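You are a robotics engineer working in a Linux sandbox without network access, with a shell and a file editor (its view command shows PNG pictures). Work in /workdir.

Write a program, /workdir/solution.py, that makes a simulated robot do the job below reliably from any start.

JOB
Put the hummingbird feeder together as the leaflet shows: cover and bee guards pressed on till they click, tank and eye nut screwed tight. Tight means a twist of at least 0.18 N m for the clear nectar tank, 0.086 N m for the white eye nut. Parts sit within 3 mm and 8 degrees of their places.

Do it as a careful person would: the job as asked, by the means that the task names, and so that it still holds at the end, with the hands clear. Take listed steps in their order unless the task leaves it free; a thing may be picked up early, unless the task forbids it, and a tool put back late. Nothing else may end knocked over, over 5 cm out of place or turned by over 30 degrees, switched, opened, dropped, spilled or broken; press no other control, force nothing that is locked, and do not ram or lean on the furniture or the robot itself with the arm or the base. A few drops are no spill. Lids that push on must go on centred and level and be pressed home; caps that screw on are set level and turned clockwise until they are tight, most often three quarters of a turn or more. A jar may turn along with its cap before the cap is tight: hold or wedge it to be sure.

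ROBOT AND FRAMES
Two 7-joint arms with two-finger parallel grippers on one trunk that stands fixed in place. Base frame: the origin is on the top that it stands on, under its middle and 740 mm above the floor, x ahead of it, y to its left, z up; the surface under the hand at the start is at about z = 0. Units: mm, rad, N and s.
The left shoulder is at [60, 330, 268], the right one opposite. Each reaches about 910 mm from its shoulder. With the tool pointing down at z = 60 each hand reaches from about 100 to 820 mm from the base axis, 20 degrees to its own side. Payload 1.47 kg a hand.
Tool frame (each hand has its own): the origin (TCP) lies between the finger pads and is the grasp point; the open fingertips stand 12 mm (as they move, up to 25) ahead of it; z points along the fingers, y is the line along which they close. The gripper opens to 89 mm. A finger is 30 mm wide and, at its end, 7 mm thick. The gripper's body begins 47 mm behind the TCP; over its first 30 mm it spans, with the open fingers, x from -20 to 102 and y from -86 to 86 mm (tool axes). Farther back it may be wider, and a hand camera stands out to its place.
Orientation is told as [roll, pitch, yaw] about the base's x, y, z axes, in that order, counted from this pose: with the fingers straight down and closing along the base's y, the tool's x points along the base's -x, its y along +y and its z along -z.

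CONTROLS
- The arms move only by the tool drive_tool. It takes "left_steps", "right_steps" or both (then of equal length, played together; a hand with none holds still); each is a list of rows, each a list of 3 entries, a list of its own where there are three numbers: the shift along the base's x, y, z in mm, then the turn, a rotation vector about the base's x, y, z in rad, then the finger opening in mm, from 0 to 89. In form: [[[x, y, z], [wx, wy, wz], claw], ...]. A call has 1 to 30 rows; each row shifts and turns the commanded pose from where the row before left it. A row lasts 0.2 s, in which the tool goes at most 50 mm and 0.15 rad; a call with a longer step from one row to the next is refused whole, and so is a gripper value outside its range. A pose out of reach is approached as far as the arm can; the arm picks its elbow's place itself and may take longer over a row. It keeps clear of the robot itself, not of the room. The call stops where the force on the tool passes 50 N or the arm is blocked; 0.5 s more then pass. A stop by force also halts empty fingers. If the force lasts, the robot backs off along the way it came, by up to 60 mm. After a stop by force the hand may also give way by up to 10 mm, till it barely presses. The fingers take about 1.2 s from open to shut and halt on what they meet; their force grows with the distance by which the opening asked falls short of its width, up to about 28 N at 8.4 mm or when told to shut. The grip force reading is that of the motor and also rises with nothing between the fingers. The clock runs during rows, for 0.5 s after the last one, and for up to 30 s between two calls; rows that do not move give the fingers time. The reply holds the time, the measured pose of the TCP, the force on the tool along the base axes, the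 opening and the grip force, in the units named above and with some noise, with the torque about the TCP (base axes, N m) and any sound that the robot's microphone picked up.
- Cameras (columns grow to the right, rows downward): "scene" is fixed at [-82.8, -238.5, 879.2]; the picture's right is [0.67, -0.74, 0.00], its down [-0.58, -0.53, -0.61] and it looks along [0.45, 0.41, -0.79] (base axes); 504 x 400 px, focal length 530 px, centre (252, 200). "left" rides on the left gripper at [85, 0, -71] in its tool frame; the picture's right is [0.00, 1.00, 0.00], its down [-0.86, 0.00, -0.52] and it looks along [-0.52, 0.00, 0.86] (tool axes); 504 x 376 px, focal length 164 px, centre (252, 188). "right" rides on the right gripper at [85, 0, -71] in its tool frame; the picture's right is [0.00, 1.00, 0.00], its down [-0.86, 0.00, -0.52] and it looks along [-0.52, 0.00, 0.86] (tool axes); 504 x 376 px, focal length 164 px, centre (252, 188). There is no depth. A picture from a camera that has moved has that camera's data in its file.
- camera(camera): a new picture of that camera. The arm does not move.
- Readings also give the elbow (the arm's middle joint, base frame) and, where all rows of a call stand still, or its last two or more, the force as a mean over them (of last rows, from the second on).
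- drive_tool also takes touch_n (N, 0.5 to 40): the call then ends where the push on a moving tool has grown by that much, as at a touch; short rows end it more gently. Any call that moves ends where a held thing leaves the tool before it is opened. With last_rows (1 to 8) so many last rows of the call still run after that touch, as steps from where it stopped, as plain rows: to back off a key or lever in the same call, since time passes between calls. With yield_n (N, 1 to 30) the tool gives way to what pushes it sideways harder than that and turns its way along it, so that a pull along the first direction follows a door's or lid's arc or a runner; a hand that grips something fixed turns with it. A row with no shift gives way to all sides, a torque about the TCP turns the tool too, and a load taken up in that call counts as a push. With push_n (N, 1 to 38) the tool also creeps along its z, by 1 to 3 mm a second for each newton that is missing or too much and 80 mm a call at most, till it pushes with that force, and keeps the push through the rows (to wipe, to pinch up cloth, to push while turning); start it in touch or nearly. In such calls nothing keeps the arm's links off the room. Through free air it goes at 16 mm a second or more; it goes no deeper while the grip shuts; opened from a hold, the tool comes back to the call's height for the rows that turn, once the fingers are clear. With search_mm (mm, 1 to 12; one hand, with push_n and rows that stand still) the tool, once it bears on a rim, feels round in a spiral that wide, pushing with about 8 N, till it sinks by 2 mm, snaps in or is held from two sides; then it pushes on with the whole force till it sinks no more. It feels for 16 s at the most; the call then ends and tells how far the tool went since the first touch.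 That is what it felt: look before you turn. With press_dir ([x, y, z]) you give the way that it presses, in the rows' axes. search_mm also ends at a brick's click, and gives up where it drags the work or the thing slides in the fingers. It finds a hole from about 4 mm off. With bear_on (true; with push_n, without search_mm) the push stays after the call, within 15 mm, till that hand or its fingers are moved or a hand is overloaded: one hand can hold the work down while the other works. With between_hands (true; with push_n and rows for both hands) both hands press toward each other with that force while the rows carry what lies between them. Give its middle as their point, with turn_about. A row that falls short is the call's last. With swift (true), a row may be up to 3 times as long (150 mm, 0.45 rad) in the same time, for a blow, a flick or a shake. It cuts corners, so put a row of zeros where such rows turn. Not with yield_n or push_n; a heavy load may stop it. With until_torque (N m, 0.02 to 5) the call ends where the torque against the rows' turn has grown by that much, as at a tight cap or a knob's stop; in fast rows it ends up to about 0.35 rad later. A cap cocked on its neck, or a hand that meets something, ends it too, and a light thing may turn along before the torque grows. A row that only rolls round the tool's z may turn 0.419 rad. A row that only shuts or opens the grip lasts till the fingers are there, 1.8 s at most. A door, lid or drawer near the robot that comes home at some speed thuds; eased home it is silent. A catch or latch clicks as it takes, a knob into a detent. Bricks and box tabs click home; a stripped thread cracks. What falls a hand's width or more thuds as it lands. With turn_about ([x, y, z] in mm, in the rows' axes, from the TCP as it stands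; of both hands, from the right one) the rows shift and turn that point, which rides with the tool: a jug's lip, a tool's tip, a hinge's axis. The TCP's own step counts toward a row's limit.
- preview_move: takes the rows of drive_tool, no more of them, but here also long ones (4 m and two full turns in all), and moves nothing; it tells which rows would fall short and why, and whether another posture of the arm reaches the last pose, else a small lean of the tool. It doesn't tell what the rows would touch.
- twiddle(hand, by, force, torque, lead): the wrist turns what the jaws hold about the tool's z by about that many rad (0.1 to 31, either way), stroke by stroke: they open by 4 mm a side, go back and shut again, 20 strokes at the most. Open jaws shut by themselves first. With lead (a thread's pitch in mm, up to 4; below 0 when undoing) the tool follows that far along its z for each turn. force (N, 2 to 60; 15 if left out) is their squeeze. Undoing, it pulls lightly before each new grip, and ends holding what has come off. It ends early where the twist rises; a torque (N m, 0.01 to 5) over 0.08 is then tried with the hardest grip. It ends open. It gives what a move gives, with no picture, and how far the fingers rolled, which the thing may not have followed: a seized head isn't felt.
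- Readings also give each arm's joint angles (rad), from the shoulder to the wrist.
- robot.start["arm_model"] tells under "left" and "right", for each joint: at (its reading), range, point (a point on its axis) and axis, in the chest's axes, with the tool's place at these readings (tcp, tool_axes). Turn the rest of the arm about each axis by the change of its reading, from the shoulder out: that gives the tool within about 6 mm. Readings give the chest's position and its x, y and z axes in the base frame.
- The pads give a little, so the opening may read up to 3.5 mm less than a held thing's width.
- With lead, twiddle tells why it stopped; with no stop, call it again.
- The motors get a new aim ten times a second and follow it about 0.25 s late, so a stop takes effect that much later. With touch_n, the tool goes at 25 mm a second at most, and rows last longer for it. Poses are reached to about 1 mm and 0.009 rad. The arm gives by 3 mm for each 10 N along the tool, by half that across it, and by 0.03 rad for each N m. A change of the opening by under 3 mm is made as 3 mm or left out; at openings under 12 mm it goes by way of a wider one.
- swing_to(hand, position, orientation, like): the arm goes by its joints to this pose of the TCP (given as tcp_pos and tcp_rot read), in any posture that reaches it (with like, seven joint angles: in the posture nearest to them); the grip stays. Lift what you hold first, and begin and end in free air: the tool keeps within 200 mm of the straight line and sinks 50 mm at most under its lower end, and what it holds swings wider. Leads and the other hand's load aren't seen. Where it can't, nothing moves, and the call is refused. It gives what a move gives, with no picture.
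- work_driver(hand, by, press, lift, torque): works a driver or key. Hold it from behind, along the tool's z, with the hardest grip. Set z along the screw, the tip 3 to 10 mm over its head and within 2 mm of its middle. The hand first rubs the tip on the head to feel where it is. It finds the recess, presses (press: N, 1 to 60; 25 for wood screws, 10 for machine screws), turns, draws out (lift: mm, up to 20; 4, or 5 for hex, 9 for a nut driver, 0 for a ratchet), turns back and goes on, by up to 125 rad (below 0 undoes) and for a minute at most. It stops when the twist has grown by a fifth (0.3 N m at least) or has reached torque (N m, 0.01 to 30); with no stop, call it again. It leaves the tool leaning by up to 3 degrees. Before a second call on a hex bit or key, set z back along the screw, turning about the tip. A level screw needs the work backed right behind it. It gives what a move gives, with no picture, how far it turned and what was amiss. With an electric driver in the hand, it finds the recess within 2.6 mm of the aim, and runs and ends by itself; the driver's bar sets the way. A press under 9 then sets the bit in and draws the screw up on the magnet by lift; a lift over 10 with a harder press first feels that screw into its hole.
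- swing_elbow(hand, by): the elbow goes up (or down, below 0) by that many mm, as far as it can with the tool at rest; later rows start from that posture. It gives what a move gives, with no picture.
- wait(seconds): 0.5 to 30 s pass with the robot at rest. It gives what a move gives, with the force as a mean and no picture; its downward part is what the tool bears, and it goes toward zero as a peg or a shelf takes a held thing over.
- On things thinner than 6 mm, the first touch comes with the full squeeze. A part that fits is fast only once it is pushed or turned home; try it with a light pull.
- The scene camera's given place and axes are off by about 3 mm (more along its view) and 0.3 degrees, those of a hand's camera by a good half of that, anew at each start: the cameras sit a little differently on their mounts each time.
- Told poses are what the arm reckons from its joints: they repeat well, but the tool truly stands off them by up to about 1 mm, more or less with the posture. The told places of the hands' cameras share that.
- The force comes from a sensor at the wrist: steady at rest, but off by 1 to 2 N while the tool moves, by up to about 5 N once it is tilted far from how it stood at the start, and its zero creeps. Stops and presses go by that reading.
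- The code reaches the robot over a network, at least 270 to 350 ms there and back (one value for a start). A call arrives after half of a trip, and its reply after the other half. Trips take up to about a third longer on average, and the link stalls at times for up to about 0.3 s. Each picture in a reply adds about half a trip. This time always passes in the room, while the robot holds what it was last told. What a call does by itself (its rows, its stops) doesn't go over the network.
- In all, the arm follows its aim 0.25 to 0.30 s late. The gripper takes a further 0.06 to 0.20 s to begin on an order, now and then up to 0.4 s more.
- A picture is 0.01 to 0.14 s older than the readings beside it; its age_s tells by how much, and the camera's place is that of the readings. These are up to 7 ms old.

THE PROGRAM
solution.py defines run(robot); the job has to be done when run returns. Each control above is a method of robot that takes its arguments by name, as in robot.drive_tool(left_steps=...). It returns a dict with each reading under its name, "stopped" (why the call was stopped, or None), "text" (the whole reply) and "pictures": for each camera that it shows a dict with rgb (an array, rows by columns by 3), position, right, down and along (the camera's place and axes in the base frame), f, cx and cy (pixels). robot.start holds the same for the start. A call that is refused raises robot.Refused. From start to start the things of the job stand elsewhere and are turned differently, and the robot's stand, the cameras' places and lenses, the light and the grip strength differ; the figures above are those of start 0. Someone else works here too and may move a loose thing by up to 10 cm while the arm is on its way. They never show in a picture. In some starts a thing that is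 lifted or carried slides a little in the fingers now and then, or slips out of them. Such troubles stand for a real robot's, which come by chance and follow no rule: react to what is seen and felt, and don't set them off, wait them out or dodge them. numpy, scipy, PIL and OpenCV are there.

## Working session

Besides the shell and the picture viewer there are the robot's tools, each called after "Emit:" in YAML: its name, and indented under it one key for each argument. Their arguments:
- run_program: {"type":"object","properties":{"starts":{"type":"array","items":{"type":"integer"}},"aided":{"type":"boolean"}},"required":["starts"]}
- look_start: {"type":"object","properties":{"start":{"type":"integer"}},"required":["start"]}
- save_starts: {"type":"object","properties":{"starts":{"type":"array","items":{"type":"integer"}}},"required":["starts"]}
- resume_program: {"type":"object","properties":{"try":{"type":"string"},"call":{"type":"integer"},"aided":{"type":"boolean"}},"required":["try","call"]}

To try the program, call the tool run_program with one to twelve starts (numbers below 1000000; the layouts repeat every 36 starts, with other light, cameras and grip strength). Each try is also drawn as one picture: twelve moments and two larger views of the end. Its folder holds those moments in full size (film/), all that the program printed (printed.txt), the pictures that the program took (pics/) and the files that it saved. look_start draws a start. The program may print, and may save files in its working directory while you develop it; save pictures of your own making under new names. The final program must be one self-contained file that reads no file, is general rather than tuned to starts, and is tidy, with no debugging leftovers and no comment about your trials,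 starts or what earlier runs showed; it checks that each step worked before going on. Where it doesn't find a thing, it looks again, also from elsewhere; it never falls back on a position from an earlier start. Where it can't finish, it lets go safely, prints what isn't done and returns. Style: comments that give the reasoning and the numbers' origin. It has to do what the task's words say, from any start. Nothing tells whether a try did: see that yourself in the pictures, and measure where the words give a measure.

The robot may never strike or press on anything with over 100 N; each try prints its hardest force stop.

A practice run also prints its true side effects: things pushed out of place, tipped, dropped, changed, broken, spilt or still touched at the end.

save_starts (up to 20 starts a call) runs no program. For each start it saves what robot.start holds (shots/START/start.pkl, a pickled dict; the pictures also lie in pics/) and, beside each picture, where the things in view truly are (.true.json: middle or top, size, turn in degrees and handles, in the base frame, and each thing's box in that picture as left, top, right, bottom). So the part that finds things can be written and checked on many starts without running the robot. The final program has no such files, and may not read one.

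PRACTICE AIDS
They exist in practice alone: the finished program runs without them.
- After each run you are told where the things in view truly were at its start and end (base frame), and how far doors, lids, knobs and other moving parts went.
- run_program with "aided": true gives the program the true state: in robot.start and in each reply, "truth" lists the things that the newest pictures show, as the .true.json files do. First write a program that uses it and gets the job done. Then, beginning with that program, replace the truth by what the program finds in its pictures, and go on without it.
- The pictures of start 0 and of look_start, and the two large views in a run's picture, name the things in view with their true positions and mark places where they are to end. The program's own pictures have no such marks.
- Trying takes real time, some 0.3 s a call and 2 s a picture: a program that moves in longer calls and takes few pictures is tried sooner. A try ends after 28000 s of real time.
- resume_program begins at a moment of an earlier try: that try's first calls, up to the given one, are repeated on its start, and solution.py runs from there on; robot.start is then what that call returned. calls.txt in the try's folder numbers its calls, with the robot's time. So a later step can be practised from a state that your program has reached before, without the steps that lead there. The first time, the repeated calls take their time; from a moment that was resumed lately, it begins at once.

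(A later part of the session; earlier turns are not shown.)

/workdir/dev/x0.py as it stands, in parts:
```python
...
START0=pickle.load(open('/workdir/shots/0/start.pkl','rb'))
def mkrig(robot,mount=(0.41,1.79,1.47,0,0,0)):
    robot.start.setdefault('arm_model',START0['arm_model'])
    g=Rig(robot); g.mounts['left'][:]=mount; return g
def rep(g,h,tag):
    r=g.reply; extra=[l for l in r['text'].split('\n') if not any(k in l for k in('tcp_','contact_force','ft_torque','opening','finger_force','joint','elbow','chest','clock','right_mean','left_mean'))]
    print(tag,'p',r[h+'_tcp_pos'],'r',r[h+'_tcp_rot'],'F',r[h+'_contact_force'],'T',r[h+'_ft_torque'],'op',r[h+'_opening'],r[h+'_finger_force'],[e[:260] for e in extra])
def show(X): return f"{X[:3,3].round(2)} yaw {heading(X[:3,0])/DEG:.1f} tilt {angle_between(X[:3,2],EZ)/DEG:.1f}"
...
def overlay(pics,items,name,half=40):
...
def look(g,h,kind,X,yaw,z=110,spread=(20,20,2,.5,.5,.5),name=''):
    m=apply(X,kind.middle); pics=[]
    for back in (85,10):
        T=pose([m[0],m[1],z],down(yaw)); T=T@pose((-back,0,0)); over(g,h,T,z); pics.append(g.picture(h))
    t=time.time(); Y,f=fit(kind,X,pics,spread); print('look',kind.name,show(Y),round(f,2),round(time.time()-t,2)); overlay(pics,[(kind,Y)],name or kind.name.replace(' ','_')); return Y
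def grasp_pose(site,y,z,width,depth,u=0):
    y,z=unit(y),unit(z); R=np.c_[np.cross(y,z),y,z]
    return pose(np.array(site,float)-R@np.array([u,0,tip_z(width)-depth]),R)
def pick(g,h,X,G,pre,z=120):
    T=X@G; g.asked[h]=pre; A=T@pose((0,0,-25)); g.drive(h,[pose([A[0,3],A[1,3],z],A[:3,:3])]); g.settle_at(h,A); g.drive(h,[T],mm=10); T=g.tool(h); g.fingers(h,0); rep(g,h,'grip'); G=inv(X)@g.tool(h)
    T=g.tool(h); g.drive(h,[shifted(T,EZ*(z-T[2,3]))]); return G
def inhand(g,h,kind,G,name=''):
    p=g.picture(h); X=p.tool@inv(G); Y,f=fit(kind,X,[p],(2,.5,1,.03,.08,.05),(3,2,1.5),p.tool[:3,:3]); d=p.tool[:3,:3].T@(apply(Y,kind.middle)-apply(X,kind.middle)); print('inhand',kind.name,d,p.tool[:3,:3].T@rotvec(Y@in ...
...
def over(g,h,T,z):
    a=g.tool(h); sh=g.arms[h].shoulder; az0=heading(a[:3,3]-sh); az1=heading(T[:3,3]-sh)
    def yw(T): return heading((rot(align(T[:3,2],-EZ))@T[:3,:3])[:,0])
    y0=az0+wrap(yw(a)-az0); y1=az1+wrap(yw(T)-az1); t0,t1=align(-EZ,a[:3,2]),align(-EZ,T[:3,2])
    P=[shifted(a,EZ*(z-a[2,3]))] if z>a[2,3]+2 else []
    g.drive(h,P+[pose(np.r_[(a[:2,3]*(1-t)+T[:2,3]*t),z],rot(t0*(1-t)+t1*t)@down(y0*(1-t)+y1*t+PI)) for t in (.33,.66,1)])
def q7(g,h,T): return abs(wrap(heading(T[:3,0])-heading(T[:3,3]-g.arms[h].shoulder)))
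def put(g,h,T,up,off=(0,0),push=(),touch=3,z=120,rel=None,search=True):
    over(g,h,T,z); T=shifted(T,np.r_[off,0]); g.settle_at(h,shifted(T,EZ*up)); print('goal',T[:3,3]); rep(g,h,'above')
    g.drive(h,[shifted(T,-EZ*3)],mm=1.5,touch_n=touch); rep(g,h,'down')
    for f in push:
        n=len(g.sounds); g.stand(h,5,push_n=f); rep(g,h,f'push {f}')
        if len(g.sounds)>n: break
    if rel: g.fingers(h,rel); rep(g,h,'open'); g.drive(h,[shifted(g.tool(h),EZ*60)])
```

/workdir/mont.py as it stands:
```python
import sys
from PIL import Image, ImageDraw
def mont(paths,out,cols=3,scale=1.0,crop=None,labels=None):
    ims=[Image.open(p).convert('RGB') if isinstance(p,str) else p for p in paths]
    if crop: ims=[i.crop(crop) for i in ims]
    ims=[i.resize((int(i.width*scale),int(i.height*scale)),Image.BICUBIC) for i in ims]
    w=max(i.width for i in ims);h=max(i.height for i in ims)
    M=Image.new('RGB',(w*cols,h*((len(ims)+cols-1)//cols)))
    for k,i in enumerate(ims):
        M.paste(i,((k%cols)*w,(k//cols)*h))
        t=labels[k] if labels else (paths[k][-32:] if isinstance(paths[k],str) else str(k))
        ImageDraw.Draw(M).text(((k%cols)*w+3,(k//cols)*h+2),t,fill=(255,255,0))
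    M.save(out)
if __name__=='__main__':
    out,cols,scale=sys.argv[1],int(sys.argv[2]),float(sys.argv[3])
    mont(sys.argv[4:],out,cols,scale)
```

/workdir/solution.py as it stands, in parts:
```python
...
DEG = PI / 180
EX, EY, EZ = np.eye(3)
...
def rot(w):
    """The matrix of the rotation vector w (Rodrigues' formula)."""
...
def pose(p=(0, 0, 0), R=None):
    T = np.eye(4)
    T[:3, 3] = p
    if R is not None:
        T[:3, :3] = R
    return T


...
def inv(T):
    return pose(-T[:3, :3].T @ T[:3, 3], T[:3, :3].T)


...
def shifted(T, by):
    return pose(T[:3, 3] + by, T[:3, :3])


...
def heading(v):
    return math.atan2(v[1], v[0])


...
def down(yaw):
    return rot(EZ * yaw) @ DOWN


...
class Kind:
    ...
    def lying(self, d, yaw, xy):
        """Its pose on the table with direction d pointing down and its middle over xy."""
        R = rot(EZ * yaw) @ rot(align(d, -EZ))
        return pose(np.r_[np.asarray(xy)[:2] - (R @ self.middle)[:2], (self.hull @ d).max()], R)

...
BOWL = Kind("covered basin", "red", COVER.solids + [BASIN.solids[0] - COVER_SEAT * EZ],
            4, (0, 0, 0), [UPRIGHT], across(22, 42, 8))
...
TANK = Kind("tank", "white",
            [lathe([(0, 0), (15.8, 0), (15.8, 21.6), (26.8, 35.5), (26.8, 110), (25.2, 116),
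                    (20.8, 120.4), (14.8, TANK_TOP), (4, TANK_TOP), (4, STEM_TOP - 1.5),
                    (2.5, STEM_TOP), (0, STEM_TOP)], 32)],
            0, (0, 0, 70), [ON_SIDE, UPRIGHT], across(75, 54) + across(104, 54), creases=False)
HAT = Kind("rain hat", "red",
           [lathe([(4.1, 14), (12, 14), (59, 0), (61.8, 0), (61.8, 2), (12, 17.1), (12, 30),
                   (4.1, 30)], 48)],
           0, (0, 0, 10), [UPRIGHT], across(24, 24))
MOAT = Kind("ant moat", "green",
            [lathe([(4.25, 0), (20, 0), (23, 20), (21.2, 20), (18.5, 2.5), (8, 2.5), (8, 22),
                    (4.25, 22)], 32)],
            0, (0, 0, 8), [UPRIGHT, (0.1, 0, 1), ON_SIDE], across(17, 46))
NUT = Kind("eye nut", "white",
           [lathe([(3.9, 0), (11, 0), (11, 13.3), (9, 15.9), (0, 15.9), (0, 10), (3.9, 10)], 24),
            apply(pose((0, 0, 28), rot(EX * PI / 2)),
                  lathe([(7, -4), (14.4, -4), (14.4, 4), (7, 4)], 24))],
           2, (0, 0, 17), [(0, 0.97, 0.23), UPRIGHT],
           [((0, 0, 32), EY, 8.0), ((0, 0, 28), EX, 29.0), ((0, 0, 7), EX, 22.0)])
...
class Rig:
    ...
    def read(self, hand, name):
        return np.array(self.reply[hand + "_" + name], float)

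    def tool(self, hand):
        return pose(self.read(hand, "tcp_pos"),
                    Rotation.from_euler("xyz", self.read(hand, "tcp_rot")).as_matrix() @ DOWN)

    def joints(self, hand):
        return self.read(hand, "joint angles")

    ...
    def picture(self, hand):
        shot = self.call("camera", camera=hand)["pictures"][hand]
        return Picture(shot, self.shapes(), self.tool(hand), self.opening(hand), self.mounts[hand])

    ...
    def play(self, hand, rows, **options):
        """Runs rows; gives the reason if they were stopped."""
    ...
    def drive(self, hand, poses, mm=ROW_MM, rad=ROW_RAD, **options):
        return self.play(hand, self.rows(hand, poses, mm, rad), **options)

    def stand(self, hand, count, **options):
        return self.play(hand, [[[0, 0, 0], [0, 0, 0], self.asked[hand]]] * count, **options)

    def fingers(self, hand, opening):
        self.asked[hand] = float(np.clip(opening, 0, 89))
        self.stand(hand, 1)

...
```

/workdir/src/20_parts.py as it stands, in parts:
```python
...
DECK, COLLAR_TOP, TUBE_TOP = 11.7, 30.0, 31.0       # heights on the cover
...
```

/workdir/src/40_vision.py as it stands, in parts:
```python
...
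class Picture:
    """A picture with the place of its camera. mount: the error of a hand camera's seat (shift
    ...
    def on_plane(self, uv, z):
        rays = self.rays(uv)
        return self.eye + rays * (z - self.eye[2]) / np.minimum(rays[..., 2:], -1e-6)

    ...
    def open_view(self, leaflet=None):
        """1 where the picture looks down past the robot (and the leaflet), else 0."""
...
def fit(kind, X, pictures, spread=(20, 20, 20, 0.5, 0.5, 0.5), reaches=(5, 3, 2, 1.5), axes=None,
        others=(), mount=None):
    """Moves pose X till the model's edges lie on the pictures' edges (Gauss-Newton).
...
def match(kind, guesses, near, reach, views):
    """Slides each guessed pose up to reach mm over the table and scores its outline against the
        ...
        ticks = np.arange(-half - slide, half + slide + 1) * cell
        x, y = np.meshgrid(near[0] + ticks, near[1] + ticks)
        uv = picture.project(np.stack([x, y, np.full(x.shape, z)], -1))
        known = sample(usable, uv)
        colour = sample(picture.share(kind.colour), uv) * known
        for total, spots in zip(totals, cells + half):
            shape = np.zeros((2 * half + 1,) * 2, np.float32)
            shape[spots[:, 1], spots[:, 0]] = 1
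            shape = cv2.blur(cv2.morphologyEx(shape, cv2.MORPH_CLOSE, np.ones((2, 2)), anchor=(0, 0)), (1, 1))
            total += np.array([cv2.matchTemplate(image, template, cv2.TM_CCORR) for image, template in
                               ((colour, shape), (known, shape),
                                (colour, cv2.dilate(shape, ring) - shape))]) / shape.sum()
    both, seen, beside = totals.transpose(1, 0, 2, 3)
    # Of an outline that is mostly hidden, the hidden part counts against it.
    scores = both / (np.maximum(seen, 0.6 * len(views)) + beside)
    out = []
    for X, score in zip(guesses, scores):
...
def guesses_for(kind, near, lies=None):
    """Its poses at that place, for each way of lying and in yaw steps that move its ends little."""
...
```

```bash
cd /workdir && cat runs/013_start0/printed.txt | sed 's/the commanded pose now.*//; s/the force on the tool changed by as much as was asked/touch/' | cut -c1-260 | head -52
```

```text
look flower [471.98  59.57  -0.14] yaw 11.1 tilt 0.1 0.98 0.02
grip p [471.4, 59.0, 28.7] r [-0.004, 0.0, 2.391] F [0.7, -0.2, 0.4] T [0.03, 0.09, 0.0] op 31.7 27.9 []
inhand flower [-0.   -0.53  0.66] [0.27 0.24 0.45] 0.79
goal [420.86 244.82  56.54]
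above p [421.7, 243.4, 81.2] r [-0.011, 0.0, -2.609] F [0.6, -0.2, 0.3] T [0.01, 0.09, 0.01] op 31.7 27.8 []
down p [421.4, 244.9, 73.3] r [-0.002, 0.0, -2.609] F [0.3, -0.3, 0.0] T [0.03, 0.05, 0.0] op 31.7 27.8 ["stopped in row 7 (left hand): touch; 
push 6 p [421.8, 244.8, 60.8] r [-0.002, 0.0, -2.609] F [0.5, -0.4, 0.3] T [0.05, 0.07, 0.0] op 31.7 27.9 []
open p [421.7, 244.8, 60.7] r [-0.002, 0.0, -2.609] F [0.5, -0.4, 0.4] T [0.04, 0.07, -0.02] op 39.7 0.1 []
look flower [420.76 246.38  27.98] yaw 83.5 tilt 1.9 0.96 0.01
look covered basin [460.4  269.1   16.07] yaw 30.7 tilt 0.0 0.87 0.03
look bee guard [422.94 -26.6    0.52] yaw 0.1 tilt 0.2 0.99 0.01
grip p [422.7, -26.4, 28.0] r [-0.002, -0.003, 2.353] F [0.4, -0.1, 0.5] T [-0.01, 0.06, 0.0] op 14.7 27.6 []
inhand bee guard [ 0.14 -0.21  0.7 ] [-0.85 -7.62 -0.5 ] 0.56
goal [420.52 245.33  66.43]
above p [420.5, 245.4, 79.0] r [-0.002, 0.004, -2.604] F [0.6, -0.5, 0.7] T [0.07, 0.08, 0.0] op 14.7 28.5 []
down p [421.3, 244.9, 73.0] r [-0.009, 0.002, -2.606] F [0.5, -0.2, 0.2] T [0.03, 0.09, 0.0] op 14.7 27.6 ["stopped in row 7 (left hand): touch; 
push 5 p [420.2, 244.7, 70.7] r [-0.009, 0.002, -2.606] F [0.5, -0.2, 0.5] T [0.02, 0.06, 0.0] op 14.7 27.9 []
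push 9 p [422.6, 244.4, 68.8] r [-0.007, 0.005, -2.604] F [-1.7, 1.0, 8.4] T [0.06, 0.1, 0.01] op 14.7 28.1 []
push 14 p [423.2, 244.1, 68.5] r [-0.003, 0.005, -2.605] F [-3.6, 0.5, 14.8] T [0.06, 0.18, 0.01] op 14.7 28.0 []
push 20 p [424.2, 243.9, 68.3] r [-0.002, 0.009, -2.604] F [-3.4, 1.1, 18.1] T [0.08, 0.1, 0.01] op 14.7 28.2 []
push 28 p [424.8, 244.2, 63.8] r [-0.002, 0.007, -2.606] F [-6.2, 1.8, 26.0] T [0.11, 0.21, 0.0] op 14.7 28.0 ['heard: snap']
open p [424.4, 244.2, 63.8] r [-0.003, 0.007, -2.606] F [0.2, -0.3, 0.0] T [0.05, 0.02, 0.0] op 27.5 0.1 []
look bee guard [423.9  244.18  40.  ] yaw 69.5 tilt 4.8 0.88 0.01
look covered basin [463.68 268.23  15.82] yaw 31.4 tilt 0.1 0.86 0.03
look flower [425.65 -97.9   -0.95] yaw 12.3 tilt 0.1 0.98 0.02
grip p [424.6, -98.0, 28.2] r [-0.005, -0.002, 2.415] F [0.5, -0.3, -0.3] T [0.03, 0.06, 0.01] op 31.7 27.8 []
inhand flower [-0.63 -0.15 -0.02] [ 0.93  0.17 -0.27] 0.74
goal [438.68 309.93  56.76]
above p [438.9, 308.8, 80.8] r [-0.007, -0.002, 2.114] F [0.3, -0.1, -0.3] T [-0.01, 0.02, 0.0] op 31.7 28.3 []
down p [438.8, 309.8, 74.8] r [-0.007, -0.002, 2.115] F [0.2, -0.4, 0.2] T [0.03, 0.01, 0.0] op 31.7 28.2 ["stopped in row 6 (left hand): touch; 
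push 6 p [439.5, 309.2, 73.8] r [-0.004, 0.004, 2.119] F [-1.7, -1.2, 7.0] T [-0.05, 0.11, -0.01] op 31.7 27.7 []
open p [439.3, 309.2, 73.7] r [-0.004, 0.004, 2.119] F [0.3, -0.3, -0.2] T [0.03, 0.02, 0.0] op 39.7 0.0 []
look flower [441.02 307.92  28.24] yaw -6.8 tilt 1.5 0.98 0.02
look covered basin [464.39 268.42  15.92] yaw 31.1 tilt 0.2 0.86 0.03
look bee guard [318.72 -51.91   0.01] yaw -0.1 tilt 0.2 0.92 0.01
grip p [318.3, -51.8, 26.9] r [0.005, -0.002, 2.092] F [0.2, -0.2, -0.2] T [0.02, 0.01, 0.0] op 15.7 27.7 []
inhand bee guard [-0.86  1.06  1.05] [ 1.01 -3.17  0.07] 0.8
goal [440.21 309.3   65.87]
above p [440.1, 308.5, 79.5] r [0.0, -0.004, 2.115] F [0.7, -0.3, -0.2] T [0.04, 0.08, -0.01] op 15.7 27.8 []
down p [440.0, 309.3, 71.5] r [0.009, -0.002, 2.115] F [0.4, -0.3, 0.2] T [0.04, 0.04, 0.02] op 15.7 27.7 ["stopped in row 7 (left hand): touch; 
push 5 p [440.9, 308.9, 66.7] r [0.009, -0.002, 2.115] F [-2.3, 0.0, 9.1] T [0.03, 0.13, 0.01] op 15.7 27.7 []
push 9 p [441.0, 308.9, 66.7] r [0.009, -0.002, 2.114] F [-2.0, -0.1, 9.0] T [0.05, 0.15, 0.0] op 15.7 28.2 []
push 14 p [441.8, 309.1, 66.8] r [0.009, 0.0, 2.115] F [-3.3, 0.2, 14.4] T [0.06, 0.14, 0.0] op 15.7 28.6 []
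push 20 p [442.3, 308.7, 66.0] r [0.007, 0.002, 2.115] F [-3.2, 0.0, 16.8] T [0.03, 0.13, 0.0] op 15.7 27.7 ['heard: snap']
open p [442.0, 309.0, 66.0] r [0.007, 0.0, 2.115] F [0.5, -0.1, 0.1] T [0.01, 0.06, 0.0] op 27.5 0.0 []
look bee guard [442.32 309.16  39.48] yaw 1.2 tilt 4.8 0.9 0.01
look covered basin [465.94 269.04  16.03] yaw 30.7 tilt 0.2 0.86 0.03
look tank [361.29 641.79   3.18] yaw -0.1 tilt 0.3 0.55 0.01
G [  0.     0.   124.97]
grip p [361.1, 642.6, 128.7] r [-0.006, -0.007, -2.353] F [0.2, -0.6, 2.5] T [-0.02, 0.11, 0.02] op 53.8 27.4 []
inhand tank [ 1.57 -0.74 -0.19] [-0.76 -0.16 -0.68] 0.65
goal [465.35 268.1  153.24]
```

```bash
cd /workdir && tail -1 runs/013_start0/calls.txt; cat > dev/x4.py <<'EOF'
def run(robot):
    g=mkrig(robot); h='left'; g.asked[h]=0
    for k in range(3):
        g.fingers(h,64); rep(g,h,'open')
        n=int((2.7-g.joints(h)[6]*-1)/0.4) if False else 13
        g.play(h,[[[0,0,0],[0,0,0.4],64]]*(12 if k==0 else 12)); g.fingers(h,0); rep(g,h,'regrip'); print(g.joints(h))
        for i in range(6):
            s=g.play(h,[[[0,0,0],[0,0,-0.1],0]]*8,push_n=8,until_torque=0.1); rep(g,h,'turn')
            if s: break
        if s: break
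    print('NC',NC)
    for i in range(8):
        s=g.play(h,[[[0,0,0],[0,0,-0.02],0]]*3,push_n=15); rep(g,h,'tighten')
        if g.read(h,'ft_torque')[2]>0.33: break
    g.fingers(h,70); rep(g,h,'open'); g.drive(h,[shifted(g.tool(h),EZ*100)])
    C=pose((467,267,16),rot(EZ*29*DEG)); C=look(g,h,BOWL,C,2.0,260,(3,3,1,.005,.005,.1))
    look(g,h,TANK,C@pose((0,0,14)),2.0,260,(3,3,3,.02,.02,.01))
EOF
cat src/[1-5]0*.py dev/x0.py dev/x4.py > solution.py
```

```text
268 406.9 s camera
```

Emit:
resume_program:
  try: "013_start0"
  call: 268

```text
start 0: the program ran to its end; ended at 499 s after 45 calls; force stops 0; side effects: none; picture: runs/014_start0/film.png
truly, at the start (base frame, mm): feeder basin middle [456.0, 264.0, 12.0], turned -98.0 degrees; green perch middle [55.0, 174.0, 8.0], turned -32.0 degrees; white feeder flower middle [473.0, 60.0, 6.0], turned 11.0 degrees; green perch middle [206.0, 243.0, 8.0], turned 144.0 degrees; white feeder flower middle [557.0, -33.0, 6.0], turned 31.0 degrees; green perch middle [362.0, 53.0, 8.0], turned -136.0 degrees; white feeder flower middle [427.0, -98.0, 6.0], turned 12.0 degrees; green perch middle [352.0, 195.0, 8.0], turned 27.0 degrees; white feeder flower middle [362.0, -103.0, 6.0], turned -8.0 degrees; red rain hat middle [375.0, 494.0, 15.0], turned -174.0 degrees; green ant moat middle [497.0, 514.0, 11.0], turned 164.0 degrees; feeder cover middle [178.0, 534.0, 16.0], turned 60.0 degrees; yellow bee guard middle [503.0, -26.0, 8.0], turned -118.0 degrees; yellow bee guard middle [423.0, -26.0, 8.0], turned 19.0 degrees; yellow bee guard middle [319.0, -52.0, 8.0], turned 162.0 degrees; yellow bee guard middle [457.0, -160.0, 8.0], turned 108.0 degrees
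truly, at the end (base frame, mm): feeder basin middle [466.0, 265.0, 12.0], turned -101.0 degrees; green perch middle [55.0, 174.0, 8.0], turned -32.0 degrees; white feeder flower middle [425.0, 246.0, 34.0], turned 80.0 degrees; green perch middle [206.0, 243.0, 8.0], turned 144.0 degrees; white feeder flower middle [557.0, -33.0, 6.0], turned 31.0 degrees; green perch middle [386.0, 224.0, 29.0], turned -153.0 degrees; white feeder flower middle [446.0, 306.0, 34.0], turned -11.0 degrees; green perch middle [546.0, 306.0, 29.0], turned 27.0 degrees; white feeder flower middle [362.0, -103.0, 6.0], turned -8.0 degrees; red rain hat middle [375.0, 494.0, 15.0], turned -174.0 degrees; green ant moat middle [497.0, 514.0, 11.0], turned 164.0 degrees; feeder cover middle [466.0, 265.0, 32.0], turned 27.0 degrees; yellow bee guard middle [503.0, -26.0, 8.0], turned -118.0 degrees; yellow bee guard middle [425.0, 244.0, 47.0], turned 94.0 degrees; yellow bee guard middle [445.0, 306.0, 47.0], turned 160.0 degrees; yellow bee guard middle [457.0, -160.0, 8.0], turned 108.0 degrees
9, 158.2] r [-0.003, -0.002, -3.08] F [0.6, 0.8, 7.2] T [0.1, 0.28, 0.04] op 54.1 27.5 []
turn p [467.3, 267.4, 157.7] r [-0.004, -0.002, 2.398] F [0.4, -0.2, 6.5] T [0.04, 0.14, 0.04] op 54.1 27.4 []
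turn p [467.4, 266.9, 157.2] r [-0.006, 0.0, 1.602] F [1.8, -1.5, 8.0] T [0.16, 0.28, 0.04] op 54.1 26.6 []
turn p [467.2, 267.2, 156.7] r [-0.005, 0.0, 0.796] F [0.9, -1.5, 8.1] T [0.11, 0.32, 0.04] op 54.1 27.3 []
open p [467.0, 267.3, 156.7] r [-0.003, 0.0, 0.798] F [0.5, -0.4, 0.3] T [0.04, 0.06, 0.0] op 63.7 0.0 []
regrip p [469.3, 268.3, 159.5] r [0.002, -0.01, -0.682] F [0.8, 1.7, 12.5] T [-0.09, 0.23, -0.05] op 53.8 27.8 []
[ 0.04 -0.1   0.1   2.37  0.02  0.87  2.59]
turn p [466.9, 267.3, 158.9] r [0.0, -0.009, -1.482] F [-0.7, -0.8, 8.2] T [-0.13, 0.07, 0.04] op 53.8 27.0 []
turn p [467.0, 267.8, 158.4] r [0.0, -0.007, -2.283] F [-1.4, 0.3, 8.9] T [0.01, 0.19, 0.04] op 53.8 27.5 []
turn p [466.7, 268.7, 158.2] r [0.0, -0.003, -3.081] F [-0.7, 0.8, 7.0] T [-0.01, 0.2, 0.04] op 53.8 27.9 []
turn p [467.7, 268.1, 157.5] r [0.0, -0.003, 2.401] F [1.0, -0.6, 8.5] T [0.06, 0.3, 0.04] op 53.8 27.6 []
turn p [467.8, 267.0, 157.3] r [-0.005, 0.0, 1.6] F [2.3, -1.6, 7.7] T [0.02, 0.26, 0.04] op 53.8 27.7 []
turn p [467.3, 267.1, 156.8] r [-0.005, -0.005, 0.799] F [2.4, -1.2, 7.6] T [0.0, 0.22, 0.02] op 53.8 27.4 []
NC [27]
tighten p [467.8, 266.4, 156.5] r [-0.002, -0.003, 0.735] F [-1.2, -1.8, 15.4] T [0.1, 0.45, 0.03] op 53.8 27.2 []
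tighten p [467.9, 266.3, 156.5] r [-0.002, -0.003, 0.676] F [-1.2, -1.9, 15.6] T [0.09, 0.46, 0.04] op 53.8 27.8 []
tighten p [468.1, 266.2, 156.5] r [-0.002, -0.003, 0.62] F [-1.0, -2.3, 15.5] T [0.13, 0.47, 0.05] op 53.8 27.9 []
tighten p [468.2, 266.1, 156.4] r [-0.002, -0.003, 0.562] F [-1.6, -1.9, 15.7] T [0.08, 0.41, 0.04] op 53.8 26.8 []
tighten p [468.2, 266.1, 156.4] r [-0.002, -0.005, 0.495] F [0.6, -3.2, 14.7] T [0.06, 0.46, 0.05] op 53.8 28.0 []
tighten p [468.5, 265.8, 156.4] r [-0.002, -0.005, 0.433] F [0.3, -3.9, 14.5] T [0.33, 0.29, 0.06] op 53.8 27.8 []
tighten p [468.5, 265.7, 156.3] r [-0.002, -0.005, 0.377] F [0.2, -3.5, 14.3] T [0.17, 0.38, 0.05] op 53.8 27.7 []
tighten p [468.6, 265.7, 156.3] r [-0.002, -0.005, 0.319] F [0.2, -3.1, 14.4] T [0.27, 0.27, 0.04] op 53.8 27.4 []
open p [468.3, 265.8, 156.4] r [0.0, -0.005, 0.319] F [0.6, 0.1, 0.5] T [-0.02, 0.08, 0.0] op 70.4 0.1 []
look covered basin [465.61 265.57  16.01] yaw 27.1 tilt 0.0 0.78 0.04
look tank [466.15 264.91  32.34] yaw 27.1 tilt 0.2 0.83 0.01
```

```bash
cd /workdir && cat runs/014_start0/printed.txt | sed 's/the commanded pose now.*//; s/the force on the tool changed by as much as was asked/touch/' | cut -c1-260 | head -12
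```

```text
open p [467.0, 267.9, 158.3] r [-0.01, -0.006, 0.797] F [0.4, -0.2, -0.1] T [0.03, 0.04, 0.0] op 64.3 0.1 []
regrip p [468.1, 267.9, 159.8] r [-0.005, -0.005, -0.681] F [0.1, 0.4, 9.4] T [-0.15, 0.13, -0.04] op 53.8 27.3 []
[ 0.15 -0.1  -0.01  2.36  0.01  0.88  2.6 ]
turn p [467.0, 267.7, 159.2] r [-0.003, -0.007, -1.484] F [0.9, -0.8, 8.5] T [-0.18, 0.53, 0.04] op 53.8 27.4 []
turn p [466.3, 267.8, 158.9] r [-0.007, -0.002, -2.278] F [-0.9, 0.5, 7.2] T [0.07, 0.19, 0.04] op 53.8 27.1 []
turn p [466.8, 268.5, 158.4] r [-0.005, 0.002, -3.079] F [-1.2, 0.4, 6.6] T [0.22, 0.05, 0.04] op 53.8 27.3 []
turn p [467.9, 268.8, 157.9] r [-0.007, 0.003, 2.407] F [0.2, 1.2, 7.6] T [0.05, -0.1, 0.05] op 53.8 26.9 []
turn p [468.2, 267.7, 157.3] r [-0.009, 0.0, 1.603] F [1.7, -0.2, 8.0] T [0.02, 0.25, 0.03] op 53.8 27.2 []
turn p [467.4, 267.2, 156.9] r [-0.005, -0.005, 0.801] F [0.2, -1.1, 7.5] T [-0.12, 0.03, 0.04] op 53.8 27.0 []
open p [467.2, 267.3, 156.9] r [-0.005, -0.007, 0.803] F [0.2, 0.0, -0.1] T [0.0, 0.0, 0.0] op 63.7 0.0 []
regrip p [469.1, 268.2, 159.8] r [-0.002, -0.012, -0.686] F [0.8, 1.3, 12.5] T [-0.07, 0.27, 0.02] op 54.1 27.3 []
[ 0.09 -0.1   0.06  2.37  0.02  0.87  2.59]
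```

```bash
cd /workdir && cat > dev/x4.py <<'EOF'
def run(robot):
    g=mkrig(robot); h='left'; g.asked[h]=0
    for k in range(3):
        g.fingers(h,64); z=g.tool(h)[2,3]
        g.play(h,[[[0,0,8],[0,0,0],64]]+[[[0,0,0],[0,0,0.4],64]]*12+[[[0,0,-6 if k==0 else -8],[0,0,0],64]]); g.fingers(h,0); rep(g,h,'regrip')
        for i in range(6):
            s=g.play(h,[[[0,0,0],[0,0,-0.1],0]]*8,push_n=8,until_torque=0.1); rep(g,h,'turn')
            if s: break
        if s: break
    print('NC',NC)
    for i in range(10):
        s=g.play(h,[[[0,0,0],[0,0,-0.02],0]]*3,push_n=15); rep(g,h,'tighten')
        if g.read(h,'ft_torque')[2]>0.33: break
    g.fingers(h,70); rep(g,h,'open'); g.drive(h,[shifted(g.tool(h),EZ*100)])
    C=pose((467,267,16),rot(EZ*29*DEG)); C=look(g,h,BOWL,C,2.0,260,(3,3,1,.005,.005,.1))
    look(g,h,TANK,C@pose((0,0,14)),2.0,260,(3,3,3,.02,.02,.01))
EOF
cat src/[1-5]0*.py dev/x0.py dev/x4.py > solution.py
```

```text
(no output)
```

Emit:
resume_program:
  try: "013_start0"
  call: 268

```text
start 0: the program ran to its end; ended at 472 s after 36 calls; force stops 0; side effects: none; picture: runs/015_start0/film.png
truly, at the start (base frame, mm): feeder basin middle [456.0, 264.0, 12.0], turned -98.0 degrees; green perch middle [55.0, 174.0, 8.0], turned -32.0 degrees; white feeder flower middle [473.0, 60.0, 6.0], turned 11.0 degrees; green perch middle [206.0, 243.0, 8.0], turned 144.0 degrees; white feeder flower middle [557.0, -33.0, 6.0], turned 31.0 degrees; green perch middle [362.0, 53.0, 8.0], turned -136.0 degrees; white feeder flower middle [427.0, -98.0, 6.0], turned 12.0 degrees; green perch middle [352.0, 195.0, 8.0], turned 27.0 degrees; white feeder flower middle [362.0, -103.0, 6.0], turned -8.0 degrees; red rain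 hat middle [375.0, 494.0, 15.0], turned -174.0 degrees; green ant moat middle [497.0, 514.0, 11.0], turned 164.0 degrees; feeder cover middle [178.0, 534.0, 16.0], turned 60.0 degrees; yellow bee guard middle [503.0, -26.0, 8.0], turned -118.0 degrees; yellow bee guard middle [423.0, -26.0, 8.0], turned 19.0 degrees; yellow bee guard middle [319.0, -52.0, 8.0], turned 162.0 degrees; yellow bee guard middle [457.0, -160.0, 8.0], turned 108.0 degrees
truly, at the end (base frame, mm): feeder basin middle [471.0, 266.0, 12.0], turned -131.0 degrees; green perch middle [55.0, 174.0, 8.0], turned -32.0 degrees; white feeder flower middle [426.0, 269.0, 34.0], turned 50.0 degrees; green perch middle [206.0, 243.0, 8.0], turned 144.0 degrees; white feeder flower middle [557.0, -33.0, 6.0], turned 31.0 degrees; green perch middle [381.0, 270.0, 29.0], turned 178.0 degrees; white feeder flower middle [474.0, 311.0, 34.0], turned -40.0 degrees; green perch middle [561.0, 262.0, 29.0], turned -2.0 degrees; white feeder flower middle [362.0, -103.0, 6.0], turned -8.0 degrees; red rain hat middle [375.0, 494.0, 15.0], turned -174.0 degrees; green ant moat middle [497.0, 514.0, 11.0], turned 164.0 degrees; feeder cover middle [471.0, 266.0, 32.0], turned -2.0 degrees; yellow bee guard middle [503.0, -26.0, 8.0], turned -118.0 degrees; yellow bee guard middle [425.0, 268.0, 47.0], turned 65.0 degrees; yellow bee guard middle [473.0, 312.0, 47.0], turned 130.0 degrees; yellow bee guard middle [457.0, -160.0, 8.0], turned 108.0 degrees
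] op 52.8 27.6 []
turn p [467.0, 266.7, 155.6] r [0.004, 0.0, -3.082] F [0.8, -1.9, 7.0] T [-0.13, 0.09, 0.03] op 52.8 27.2 []
turn p [466.5, 266.5, 155.1] r [0.002, 0.003, 2.397] F [0.6, -2.3, 7.3] T [-0.27, 0.23, 0.04] op 52.8 27.3 []
turn p [466.2, 267.2, 154.4] r [0.004, 0.002, 1.599] F [-1.0, -1.1, 8.7] T [0.06, 0.23, 0.04] op 52.8 27.3 []
turn p [465.7, 267.5, 153.9] r [0.004, 0.0, 0.798] F [-2.4, -0.1, 9.1] T [0.05, 0.25, 0.04] op 52.8 27.0 []
regrip p [466.0, 268.4, 153.9] r [0.003, -0.004, -0.684] F [-0.5, 0.0, 7.4] T [0.2, -0.06, -0.04] op 53.8 27.2 []
turn p [466.3, 268.4, 153.4] r [0.004, -0.004, -1.482] F [-0.3, 0.0, 7.5] T [0.15, -0.02, 0.04] op 53.8 27.8 []
turn p [466.9, 268.3, 153.0] r [0.003, 0.003, -2.278] F [-1.6, 0.3, 9.5] T [-0.11, 0.0, 0.04] op 53.8 27.2 []
turn p [467.0, 268.2, 152.5] r [0.002, 0.005, -3.08] F [-0.5, 0.3, 7.5] T [-0.2, 0.02, 0.04] op 53.8 27.1 []
turn p [466.5, 267.7, 152.2] r [0.003, 0.005, 2.789] F [-0.8, -0.4, 1.6] T [0.04, -0.01, -0.01] op 53.8 27.1 ['stopped in row 5 (left hand): the torque grew by the amount asked; the commanded pose is now the measured one']
NC [16]
tighten p [470.3, 267.2, 152.3] r [0.002, 0.016, 2.732] F [-1.1, 0.3, 12.8] T [-0.11, 0.08, 0.17] op 53.8 27.6 []
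tighten p [470.8, 267.2, 152.3] r [0.002, 0.017, 2.676] F [0.8, 0.3, 14.1] T [0.06, 0.05, 0.2] op 53.8 27.2 []
tighten p [470.8, 267.3, 152.3] r [0.004, 0.019, 2.616] F [0.5, 0.2, 14.3] T [0.07, 0.02, 0.25] op 53.8 27.1 []
tighten p [470.7, 266.8, 152.2] r [0.004, 0.021, 2.557] F [0.6, -0.5, 14.1] T [0.07, 0.06, 0.26] op 53.8 27.0 []
tighten p [471.1, 266.5, 152.2] r [0.002, 0.021, 2.492] F [1.2, -0.8, 15.1] T [-0.13, -0.01, 0.27] op 53.8 27.0 []
tighten p [470.7, 266.6, 152.2] r [0.002, 0.022, 2.431] F [1.8, -1.1, 13.7] T [-0.17, 0.18, 0.22] op 53.8 26.9 []
tighten p [471.0, 266.4, 152.2] r [0.002, 0.019, 2.376] F [1.2, -0.8, 15.2] T [-0.31, 0.18, 0.27] op 53.8 27.2 []
tighten p [471.2, 266.4, 152.2] r [0.0, 0.018, 2.313] F [1.9, -0.6, 15.5] T [-0.18, 0.3, 0.25] op 53.8 26.9 []
tighten p [471.0, 266.5, 152.2] r [0.002, 0.019, 2.259] F [-0.9, -1.8, 16.2] T [-0.18, 0.16, 0.3] op 53.8 27.1 []
tighten p [471.1, 266.4, 152.1] r [0.0, 0.021, 2.192] F [1.4, -1.6, 15.0] T [-0.11, 0.28, 0.26] op 53.8 27.1 []
open p [470.8, 266.4, 152.2] r [0.002, 0.02, 2.192] F [0.2, -0.2, 0.0] T [0.03, 0.01, -0.01] op 70.4 0.1 []
look covered basin [471.05 266.56  16.83] yaw 28.6 tilt 0.1 0.45 0.03
look tank [471.3  265.85  28.24] yaw 28.7 tilt 0.2 0.84 0.01
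```

```bash
cd /workdir && sed -i 's/shape = cv2.blur(cv2.morphologyEx(shape, cv2.MORPH_CLOSE, np.ones((2, 2)), anchor=(0, 0)), (1, 1))/shape = cv2.erode(cv2.dilate(shape, SQUARE, anchor=(0, 0)), SQUARE, anchor=(1, 1))/; s/^GRID = 4 .*/&\nSQUARE = np.ones((2, 2), np.uint8)/' src/40_vision.py && cat > dev/x5.py <<'EOF'
def run(robot):
    g=mkrig(robot); h='left'; print(robot.start.get('truth'))
    K=pose((471.2,266,28),rot(EZ*0))
    for kind,xy,site,depth,pre,seat,up,off in ((HAT,(375,494),24,5,40,108,53,0),(MOAT,(497,514),16,5,60,138,36,1.0)):
        X=kind.lying(kind.lies[0],0,xy); over(g,h,pose((xy[0],xy[1],280),down(2)),280); X=look(g,h,kind,X,2.0,130,(20,20,1,.01,.01,.01))
        w=kind.grips[0][2]
        G=min((grasp_pose((0,0,site),s*a,-EZ,w,depth) for c,a,w in kind.grips for s in (1,-1)),key=lambda G:abs(q7(g,h,X@G)-1))
        over(g,h,X@G,130); G=pick(g,h,X,G,pre,270); G2=inhand(g,h,kind,G)
        S=K@pose((0,0,seat)); S=pose(S[:3,3],rot(EZ*(1.0-heading(G[:3,0]))))
        over(g,h,S@G@pose((-60,0,0)),270); p1=g.picture(h); over(g,h,S@G,270); p2=g.picture(h)
        put(g,h,S@G,up,(0,off),(),z=270); p3=g.picture(h)
        if g.tool(h)[2,3]>(S@G)[2,3]+10:
            g.stand(h,3,push_n=8,search_mm=3); rep(g,h,'search'); T=g.tool(h); g.drive(h,[shifted(T,EZ*((S@G)[2,3]-T[2,3]-3))],mm=2,touch_n=3); rep(g,h,'down')
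        print('part z',(g.tool(h)@inv(G))[:3,3])
        g.fingers(h,pre); g.drive(h,[shifted(g.tool(h),EZ*90)])
        look(g,h,kind,S,2.0,290,(3,3,3,.1,.1,.01),'placed')
    sc=Picture(START0['pictures']['scene'],[]); near=sc.on_plane(np.array([138,220.]),10); print(near)
    over(g,h,pose((300,380,290),down(-2)),290); pics=[]
    for d in ((0,0,0),(0,-60,0)):
        g.drive(h,[pose(np.array([300,380,110])+d,down(0.5))]); pics.append(g.picture(h))
    t=time.time(); R=match(NUT,guesses_for(NUT,near),near,25,[(p,p.open_view()) for p in pics]); print(time.time()-t,[(round(s,2),show(X)) for s,X in R[:4]])
    X,f=fit(NUT,R[0][1],pics,(5,5,2,.1,.1,.3)); print(show(X),X[:3,2],f); overlay(pics,[(NUT,X)],'nut'); pickle.dump(X,open('nut.pkl','wb'))
EOF
cat src/[1-5]0*.py dev/x0.py dev/x5.py > solution.py
```

```text
(no output)
```

Emit:
resume_program:
  try: "015_start0"
  call: 304

```text
start 0: the program ran to its end; ended at 589 s after 72 calls; force stops 0; side effects: none; picture: runs/016_start0/film.png
truly, at the start (base frame, mm): feeder basin middle [456.0, 264.0, 12.0], turned -98.0 degrees; green perch middle [55.0, 174.0, 8.0], turned -32.0 degrees; white feeder flower middle [473.0, 60.0, 6.0], turned 11.0 degrees; green perch middle [206.0, 243.0, 8.0], turned 144.0 degrees; white feeder flower middle [557.0, -33.0, 6.0], turned 31.0 degrees; green perch middle [362.0, 53.0, 8.0], turned -136.0 degrees; white feeder flower middle [427.0, -98.0, 6.0], turned 12.0 degrees; green perch middle [352.0, 195.0, 8.0], turned 27.0 degrees; white feeder flower middle [362.0, -103.0, 6.0], turned -8.0 degrees; red rain hat middle [375.0, 494.0, 15.0], turned -174.0 degrees; green ant moat middle [497.0, 514.0, 11.0], turned 164.0 degrees; feeder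 cover middle [178.0, 534.0, 16.0], turned 60.0 degrees; yellow bee guard middle [503.0, -26.0, 8.0], turned -118.0 degrees; yellow bee guard middle [423.0, -26.0, 8.0], turned 19.0 degrees; yellow bee guard middle [319.0, -52.0, 8.0], turned 162.0 degrees; yellow bee guard middle [457.0, -160.0, 8.0], turned 108.0 degrees
truly, at the end (base frame, mm): feeder basin middle [471.0, 267.0, 12.0], turned -130.0 degrees; green perch middle [55.0, 174.0, 8.0], turned -32.0 degrees; white feeder flower middle [426.0, 270.0, 34.0], turned 51.0 degrees; green perch middle [206.0, 243.0, 8.0], turned 144.0 degrees; white feeder flower middle [557.0, -33.0, 6.0], turned 31.0 degrees; green perch middle [381.0, 270.0, 29.0], turned 178.0 degrees; white feeder flower middle [474.0, 312.0, 34.0], turned -40.0 degrees; green perch middle [561.0, 263.0, 29.0], turned -2.0 degrees; white feeder flower middle [362.0, -103.0, 6.0], turned -8.0 degrees; red rain hat middle [472.0, 267.0, 151.0], turned -87.0 degrees; green ant moat middle [472.0, 267.0, 177.0], turned -108.0 degrees; feeder cover middle [471.0, 267.0, 32.0], turned -2.0 degrees; yellow bee guard middle [503.0, -26.0, 8.0], turned -118.0 degrees; yellow bee guard middle [425.0, 269.0, 47.0], turned 65.0 degrees; yellow bee guard middle [457.0, -160.0, 8.0], turned 108.0 degrees; clear nectar tank middle [471.0, 267.0, 114.0], turned -27.0 degrees
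None
look rain hat [374.96 494.33   0.19] yaw 0.1 tilt 0.3 1.0 0.02
grip p [374.3, 494.6, 44.7] r [-0.003, -0.003, 2.62] F [0.2, -0.1, 0.6] T [0.02, -0.01, -0.01] op 22.7 27.9 []
inhand rain hat [ 0.26  0.4  -0.  ] [-0.06 -0.31 -0.91] 1.0
goal [470.7  265.34 180.51]
above p [470.9, 265.8, 233.7] r [0.003, -0.001, -2.143] F [0.0, -0.6, -0.2] T [0.1, -0.02, -0.01] op 22.7 28.4 []
down p [470.9, 265.5, 180.4] r [0.003, -0.003, -2.143] F [0.0, 0.0, 1.1] T [0.02, 0.04, 0.0] op 22.7 27.3 ["stopped in row 8 (left hand): the force on the tool changed by as much as was asked; the commanded pose now lies on the row's line, as far along as the tool got"]
part z [471.42 266.   135.89]
look rain hat [471.57 266.46 136.3 ] yaw 87.2 tilt 0.7 0.81 0.02
look ant moat [497.46 513.77  -0.64] yaw -0.0 tilt 0.1 0.95 0.01
grip p [497.0, 513.7, 34.1] r [-0.002, -0.001, 2.616] F [0.4, -0.5, 0.4] T [0.08, 0.04, 0.0] op 45.4 27.6 []
inhand ant moat [ 0.06  0.2  -0.69] [ 0.51 -0.37  0.79] 0.79
goal [471.27 266.62 200.74]
above p [471.3, 266.5, 236.3] r [0.0, -0.005, -2.143] F [0.7, 0.0, -0.1] T [0.0, 0.09, 0.0] op 45.4 27.9 []
down p [471.6, 266.5, 220.1] r [0.0, -0.005, -2.143] F [-0.1, -0.1, 0.8] T [0.0, 0.02, -0.01] op 45.4 27.5 ["stopped in row 13 (left hand): the force on the tool changed by as much as was asked; the commanded pose now lies on the row's line, as far along as the tool got"]
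search p [471.7, 266.4, 199.7] r [-0.003, 0.0, -2.142] F [-0.5, 0.4, 1.2] T [-0.04, -0.01, -0.01] op 45.4 27.1 ['the left tool went since the first touch: [-0.4, -0.2, -20.0]', 'stopped in row 3 (left hand): it sank and bears again, or is held from two sides; the commanded pose is now the measured one']
down p [471.8, 266.4, 199.7] r [-0.003, 0.0, -2.142] F [-0.4, 0.3, 0.8] T [-0.03, 0.01, -0.01] op 45.4 27.7 ["stopped in row 1 (left hand): the force on the tool changed by as much as was asked; the commanded pose now lies on the row's line, as far along as the tool got"]
part z [471.74 266.91 164.96]
look ant moat [471.76 267.06 165.78] yaw 87.4 tilt 0.2 0.91 0.01
[223.69 350.62  10.  ]
0.09363436698913574 [(0.78, '[193.61 349.35  13.87] yaw -102.8 tilt 103.6'), (0.7, '[195.52 356.38  13.87] yaw -117.8 tilt 103.6'), (0.7, '[193.07 343.98  13.87] yaw -87.8 tilt 103.6'), (0.62, '[193.94 336.67  13.87] yaw -72.8 tilt 103.6')]
[193.88 349.86  13.72] yaw -104.1 tilt 102.5 [ 0.95 -0.23 -0.22] 0.9292307692307692
```

```bash
cd /workdir && cat runs/016_start0/printed.txt | sed 's/the commanded pose now.*//; s/the force on the tool changed by as much as was asked/touch/' | cut -c1-260 | head -12; cd runs/016_start0; python3 ../../mont.py ../../v/a.png 3 0.9 ov*.png
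```

```text
None
look rain hat [374.96 494.33   0.19] yaw 0.1 tilt 0.3 1.0 0.02
grip p [374.3, 494.6, 44.7] r [-0.003, -0.003, 2.62] F [0.2, -0.1, 0.6] T [0.02, -0.01, -0.01] op 22.7 27.9 []
inhand rain hat [ 0.26  0.4  -0.  ] [-0.06 -0.31 -0.91] 1.0
goal [470.7  265.34 180.51]
above p [470.9, 265.8, 233.7] r [0.003, -0.001, -2.143] F [0.0, -0.6, -0.2] T [0.1, -0.02, -0.01] op 22.7 28.4 []
down p [470.9, 265.5, 180.4] r [0.003, -0.003, -2.143] F [0.0, 0.0, 1.1] T [0.02, 0.04, 0.0] op 22.7 27.3 ["stopped in row 8 (left hand): touch; 
part z [471.42 266.   135.89]
look rain hat [471.57 266.46 136.3 ] yaw 87.2 tilt 0.7 0.81 0.02
look ant moat [497.46 513.77  -0.64] yaw -0.0 tilt 0.1 0.95 0.01
grip p [497.0, 513.7, 34.1] r [-0.002, -0.001, 2.616] F [0.4, -0.5, 0.4] T [0.08, 0.04, 0.0] op 45.4 27.6 []
inhand ant moat [ 0.06  0.2  -0.69] [ 0.51 -0.37  0.79] 0.79
```

View /workdir/v/a.png

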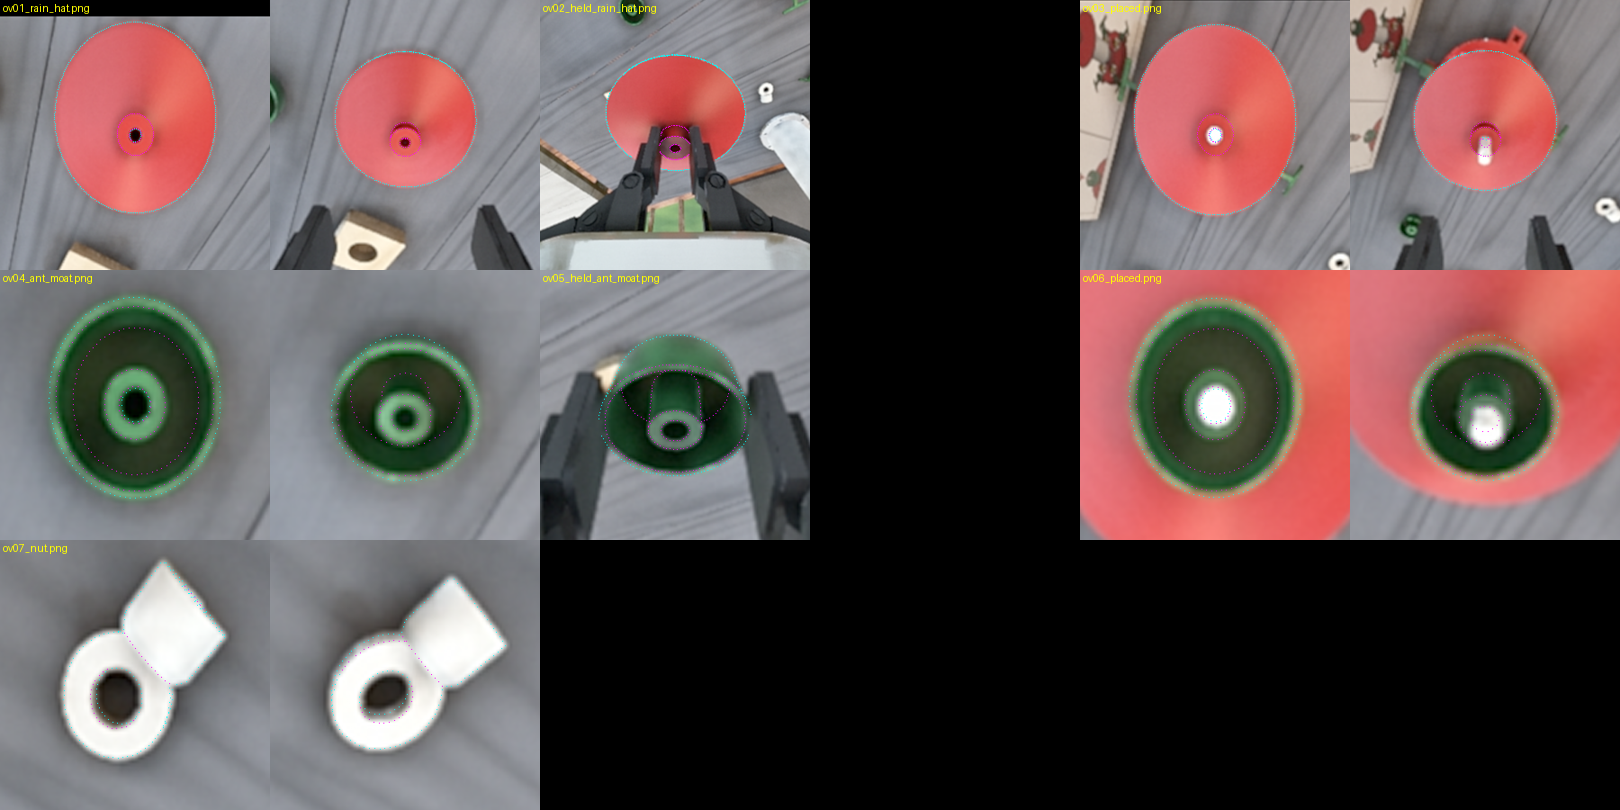

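```bash
cd /workdir
python3 mont.py v/a.png 4 0.8 shots/{0,5,10,14,22,30}/pics/000_{left,right}.png
```

```text
(no output)
```

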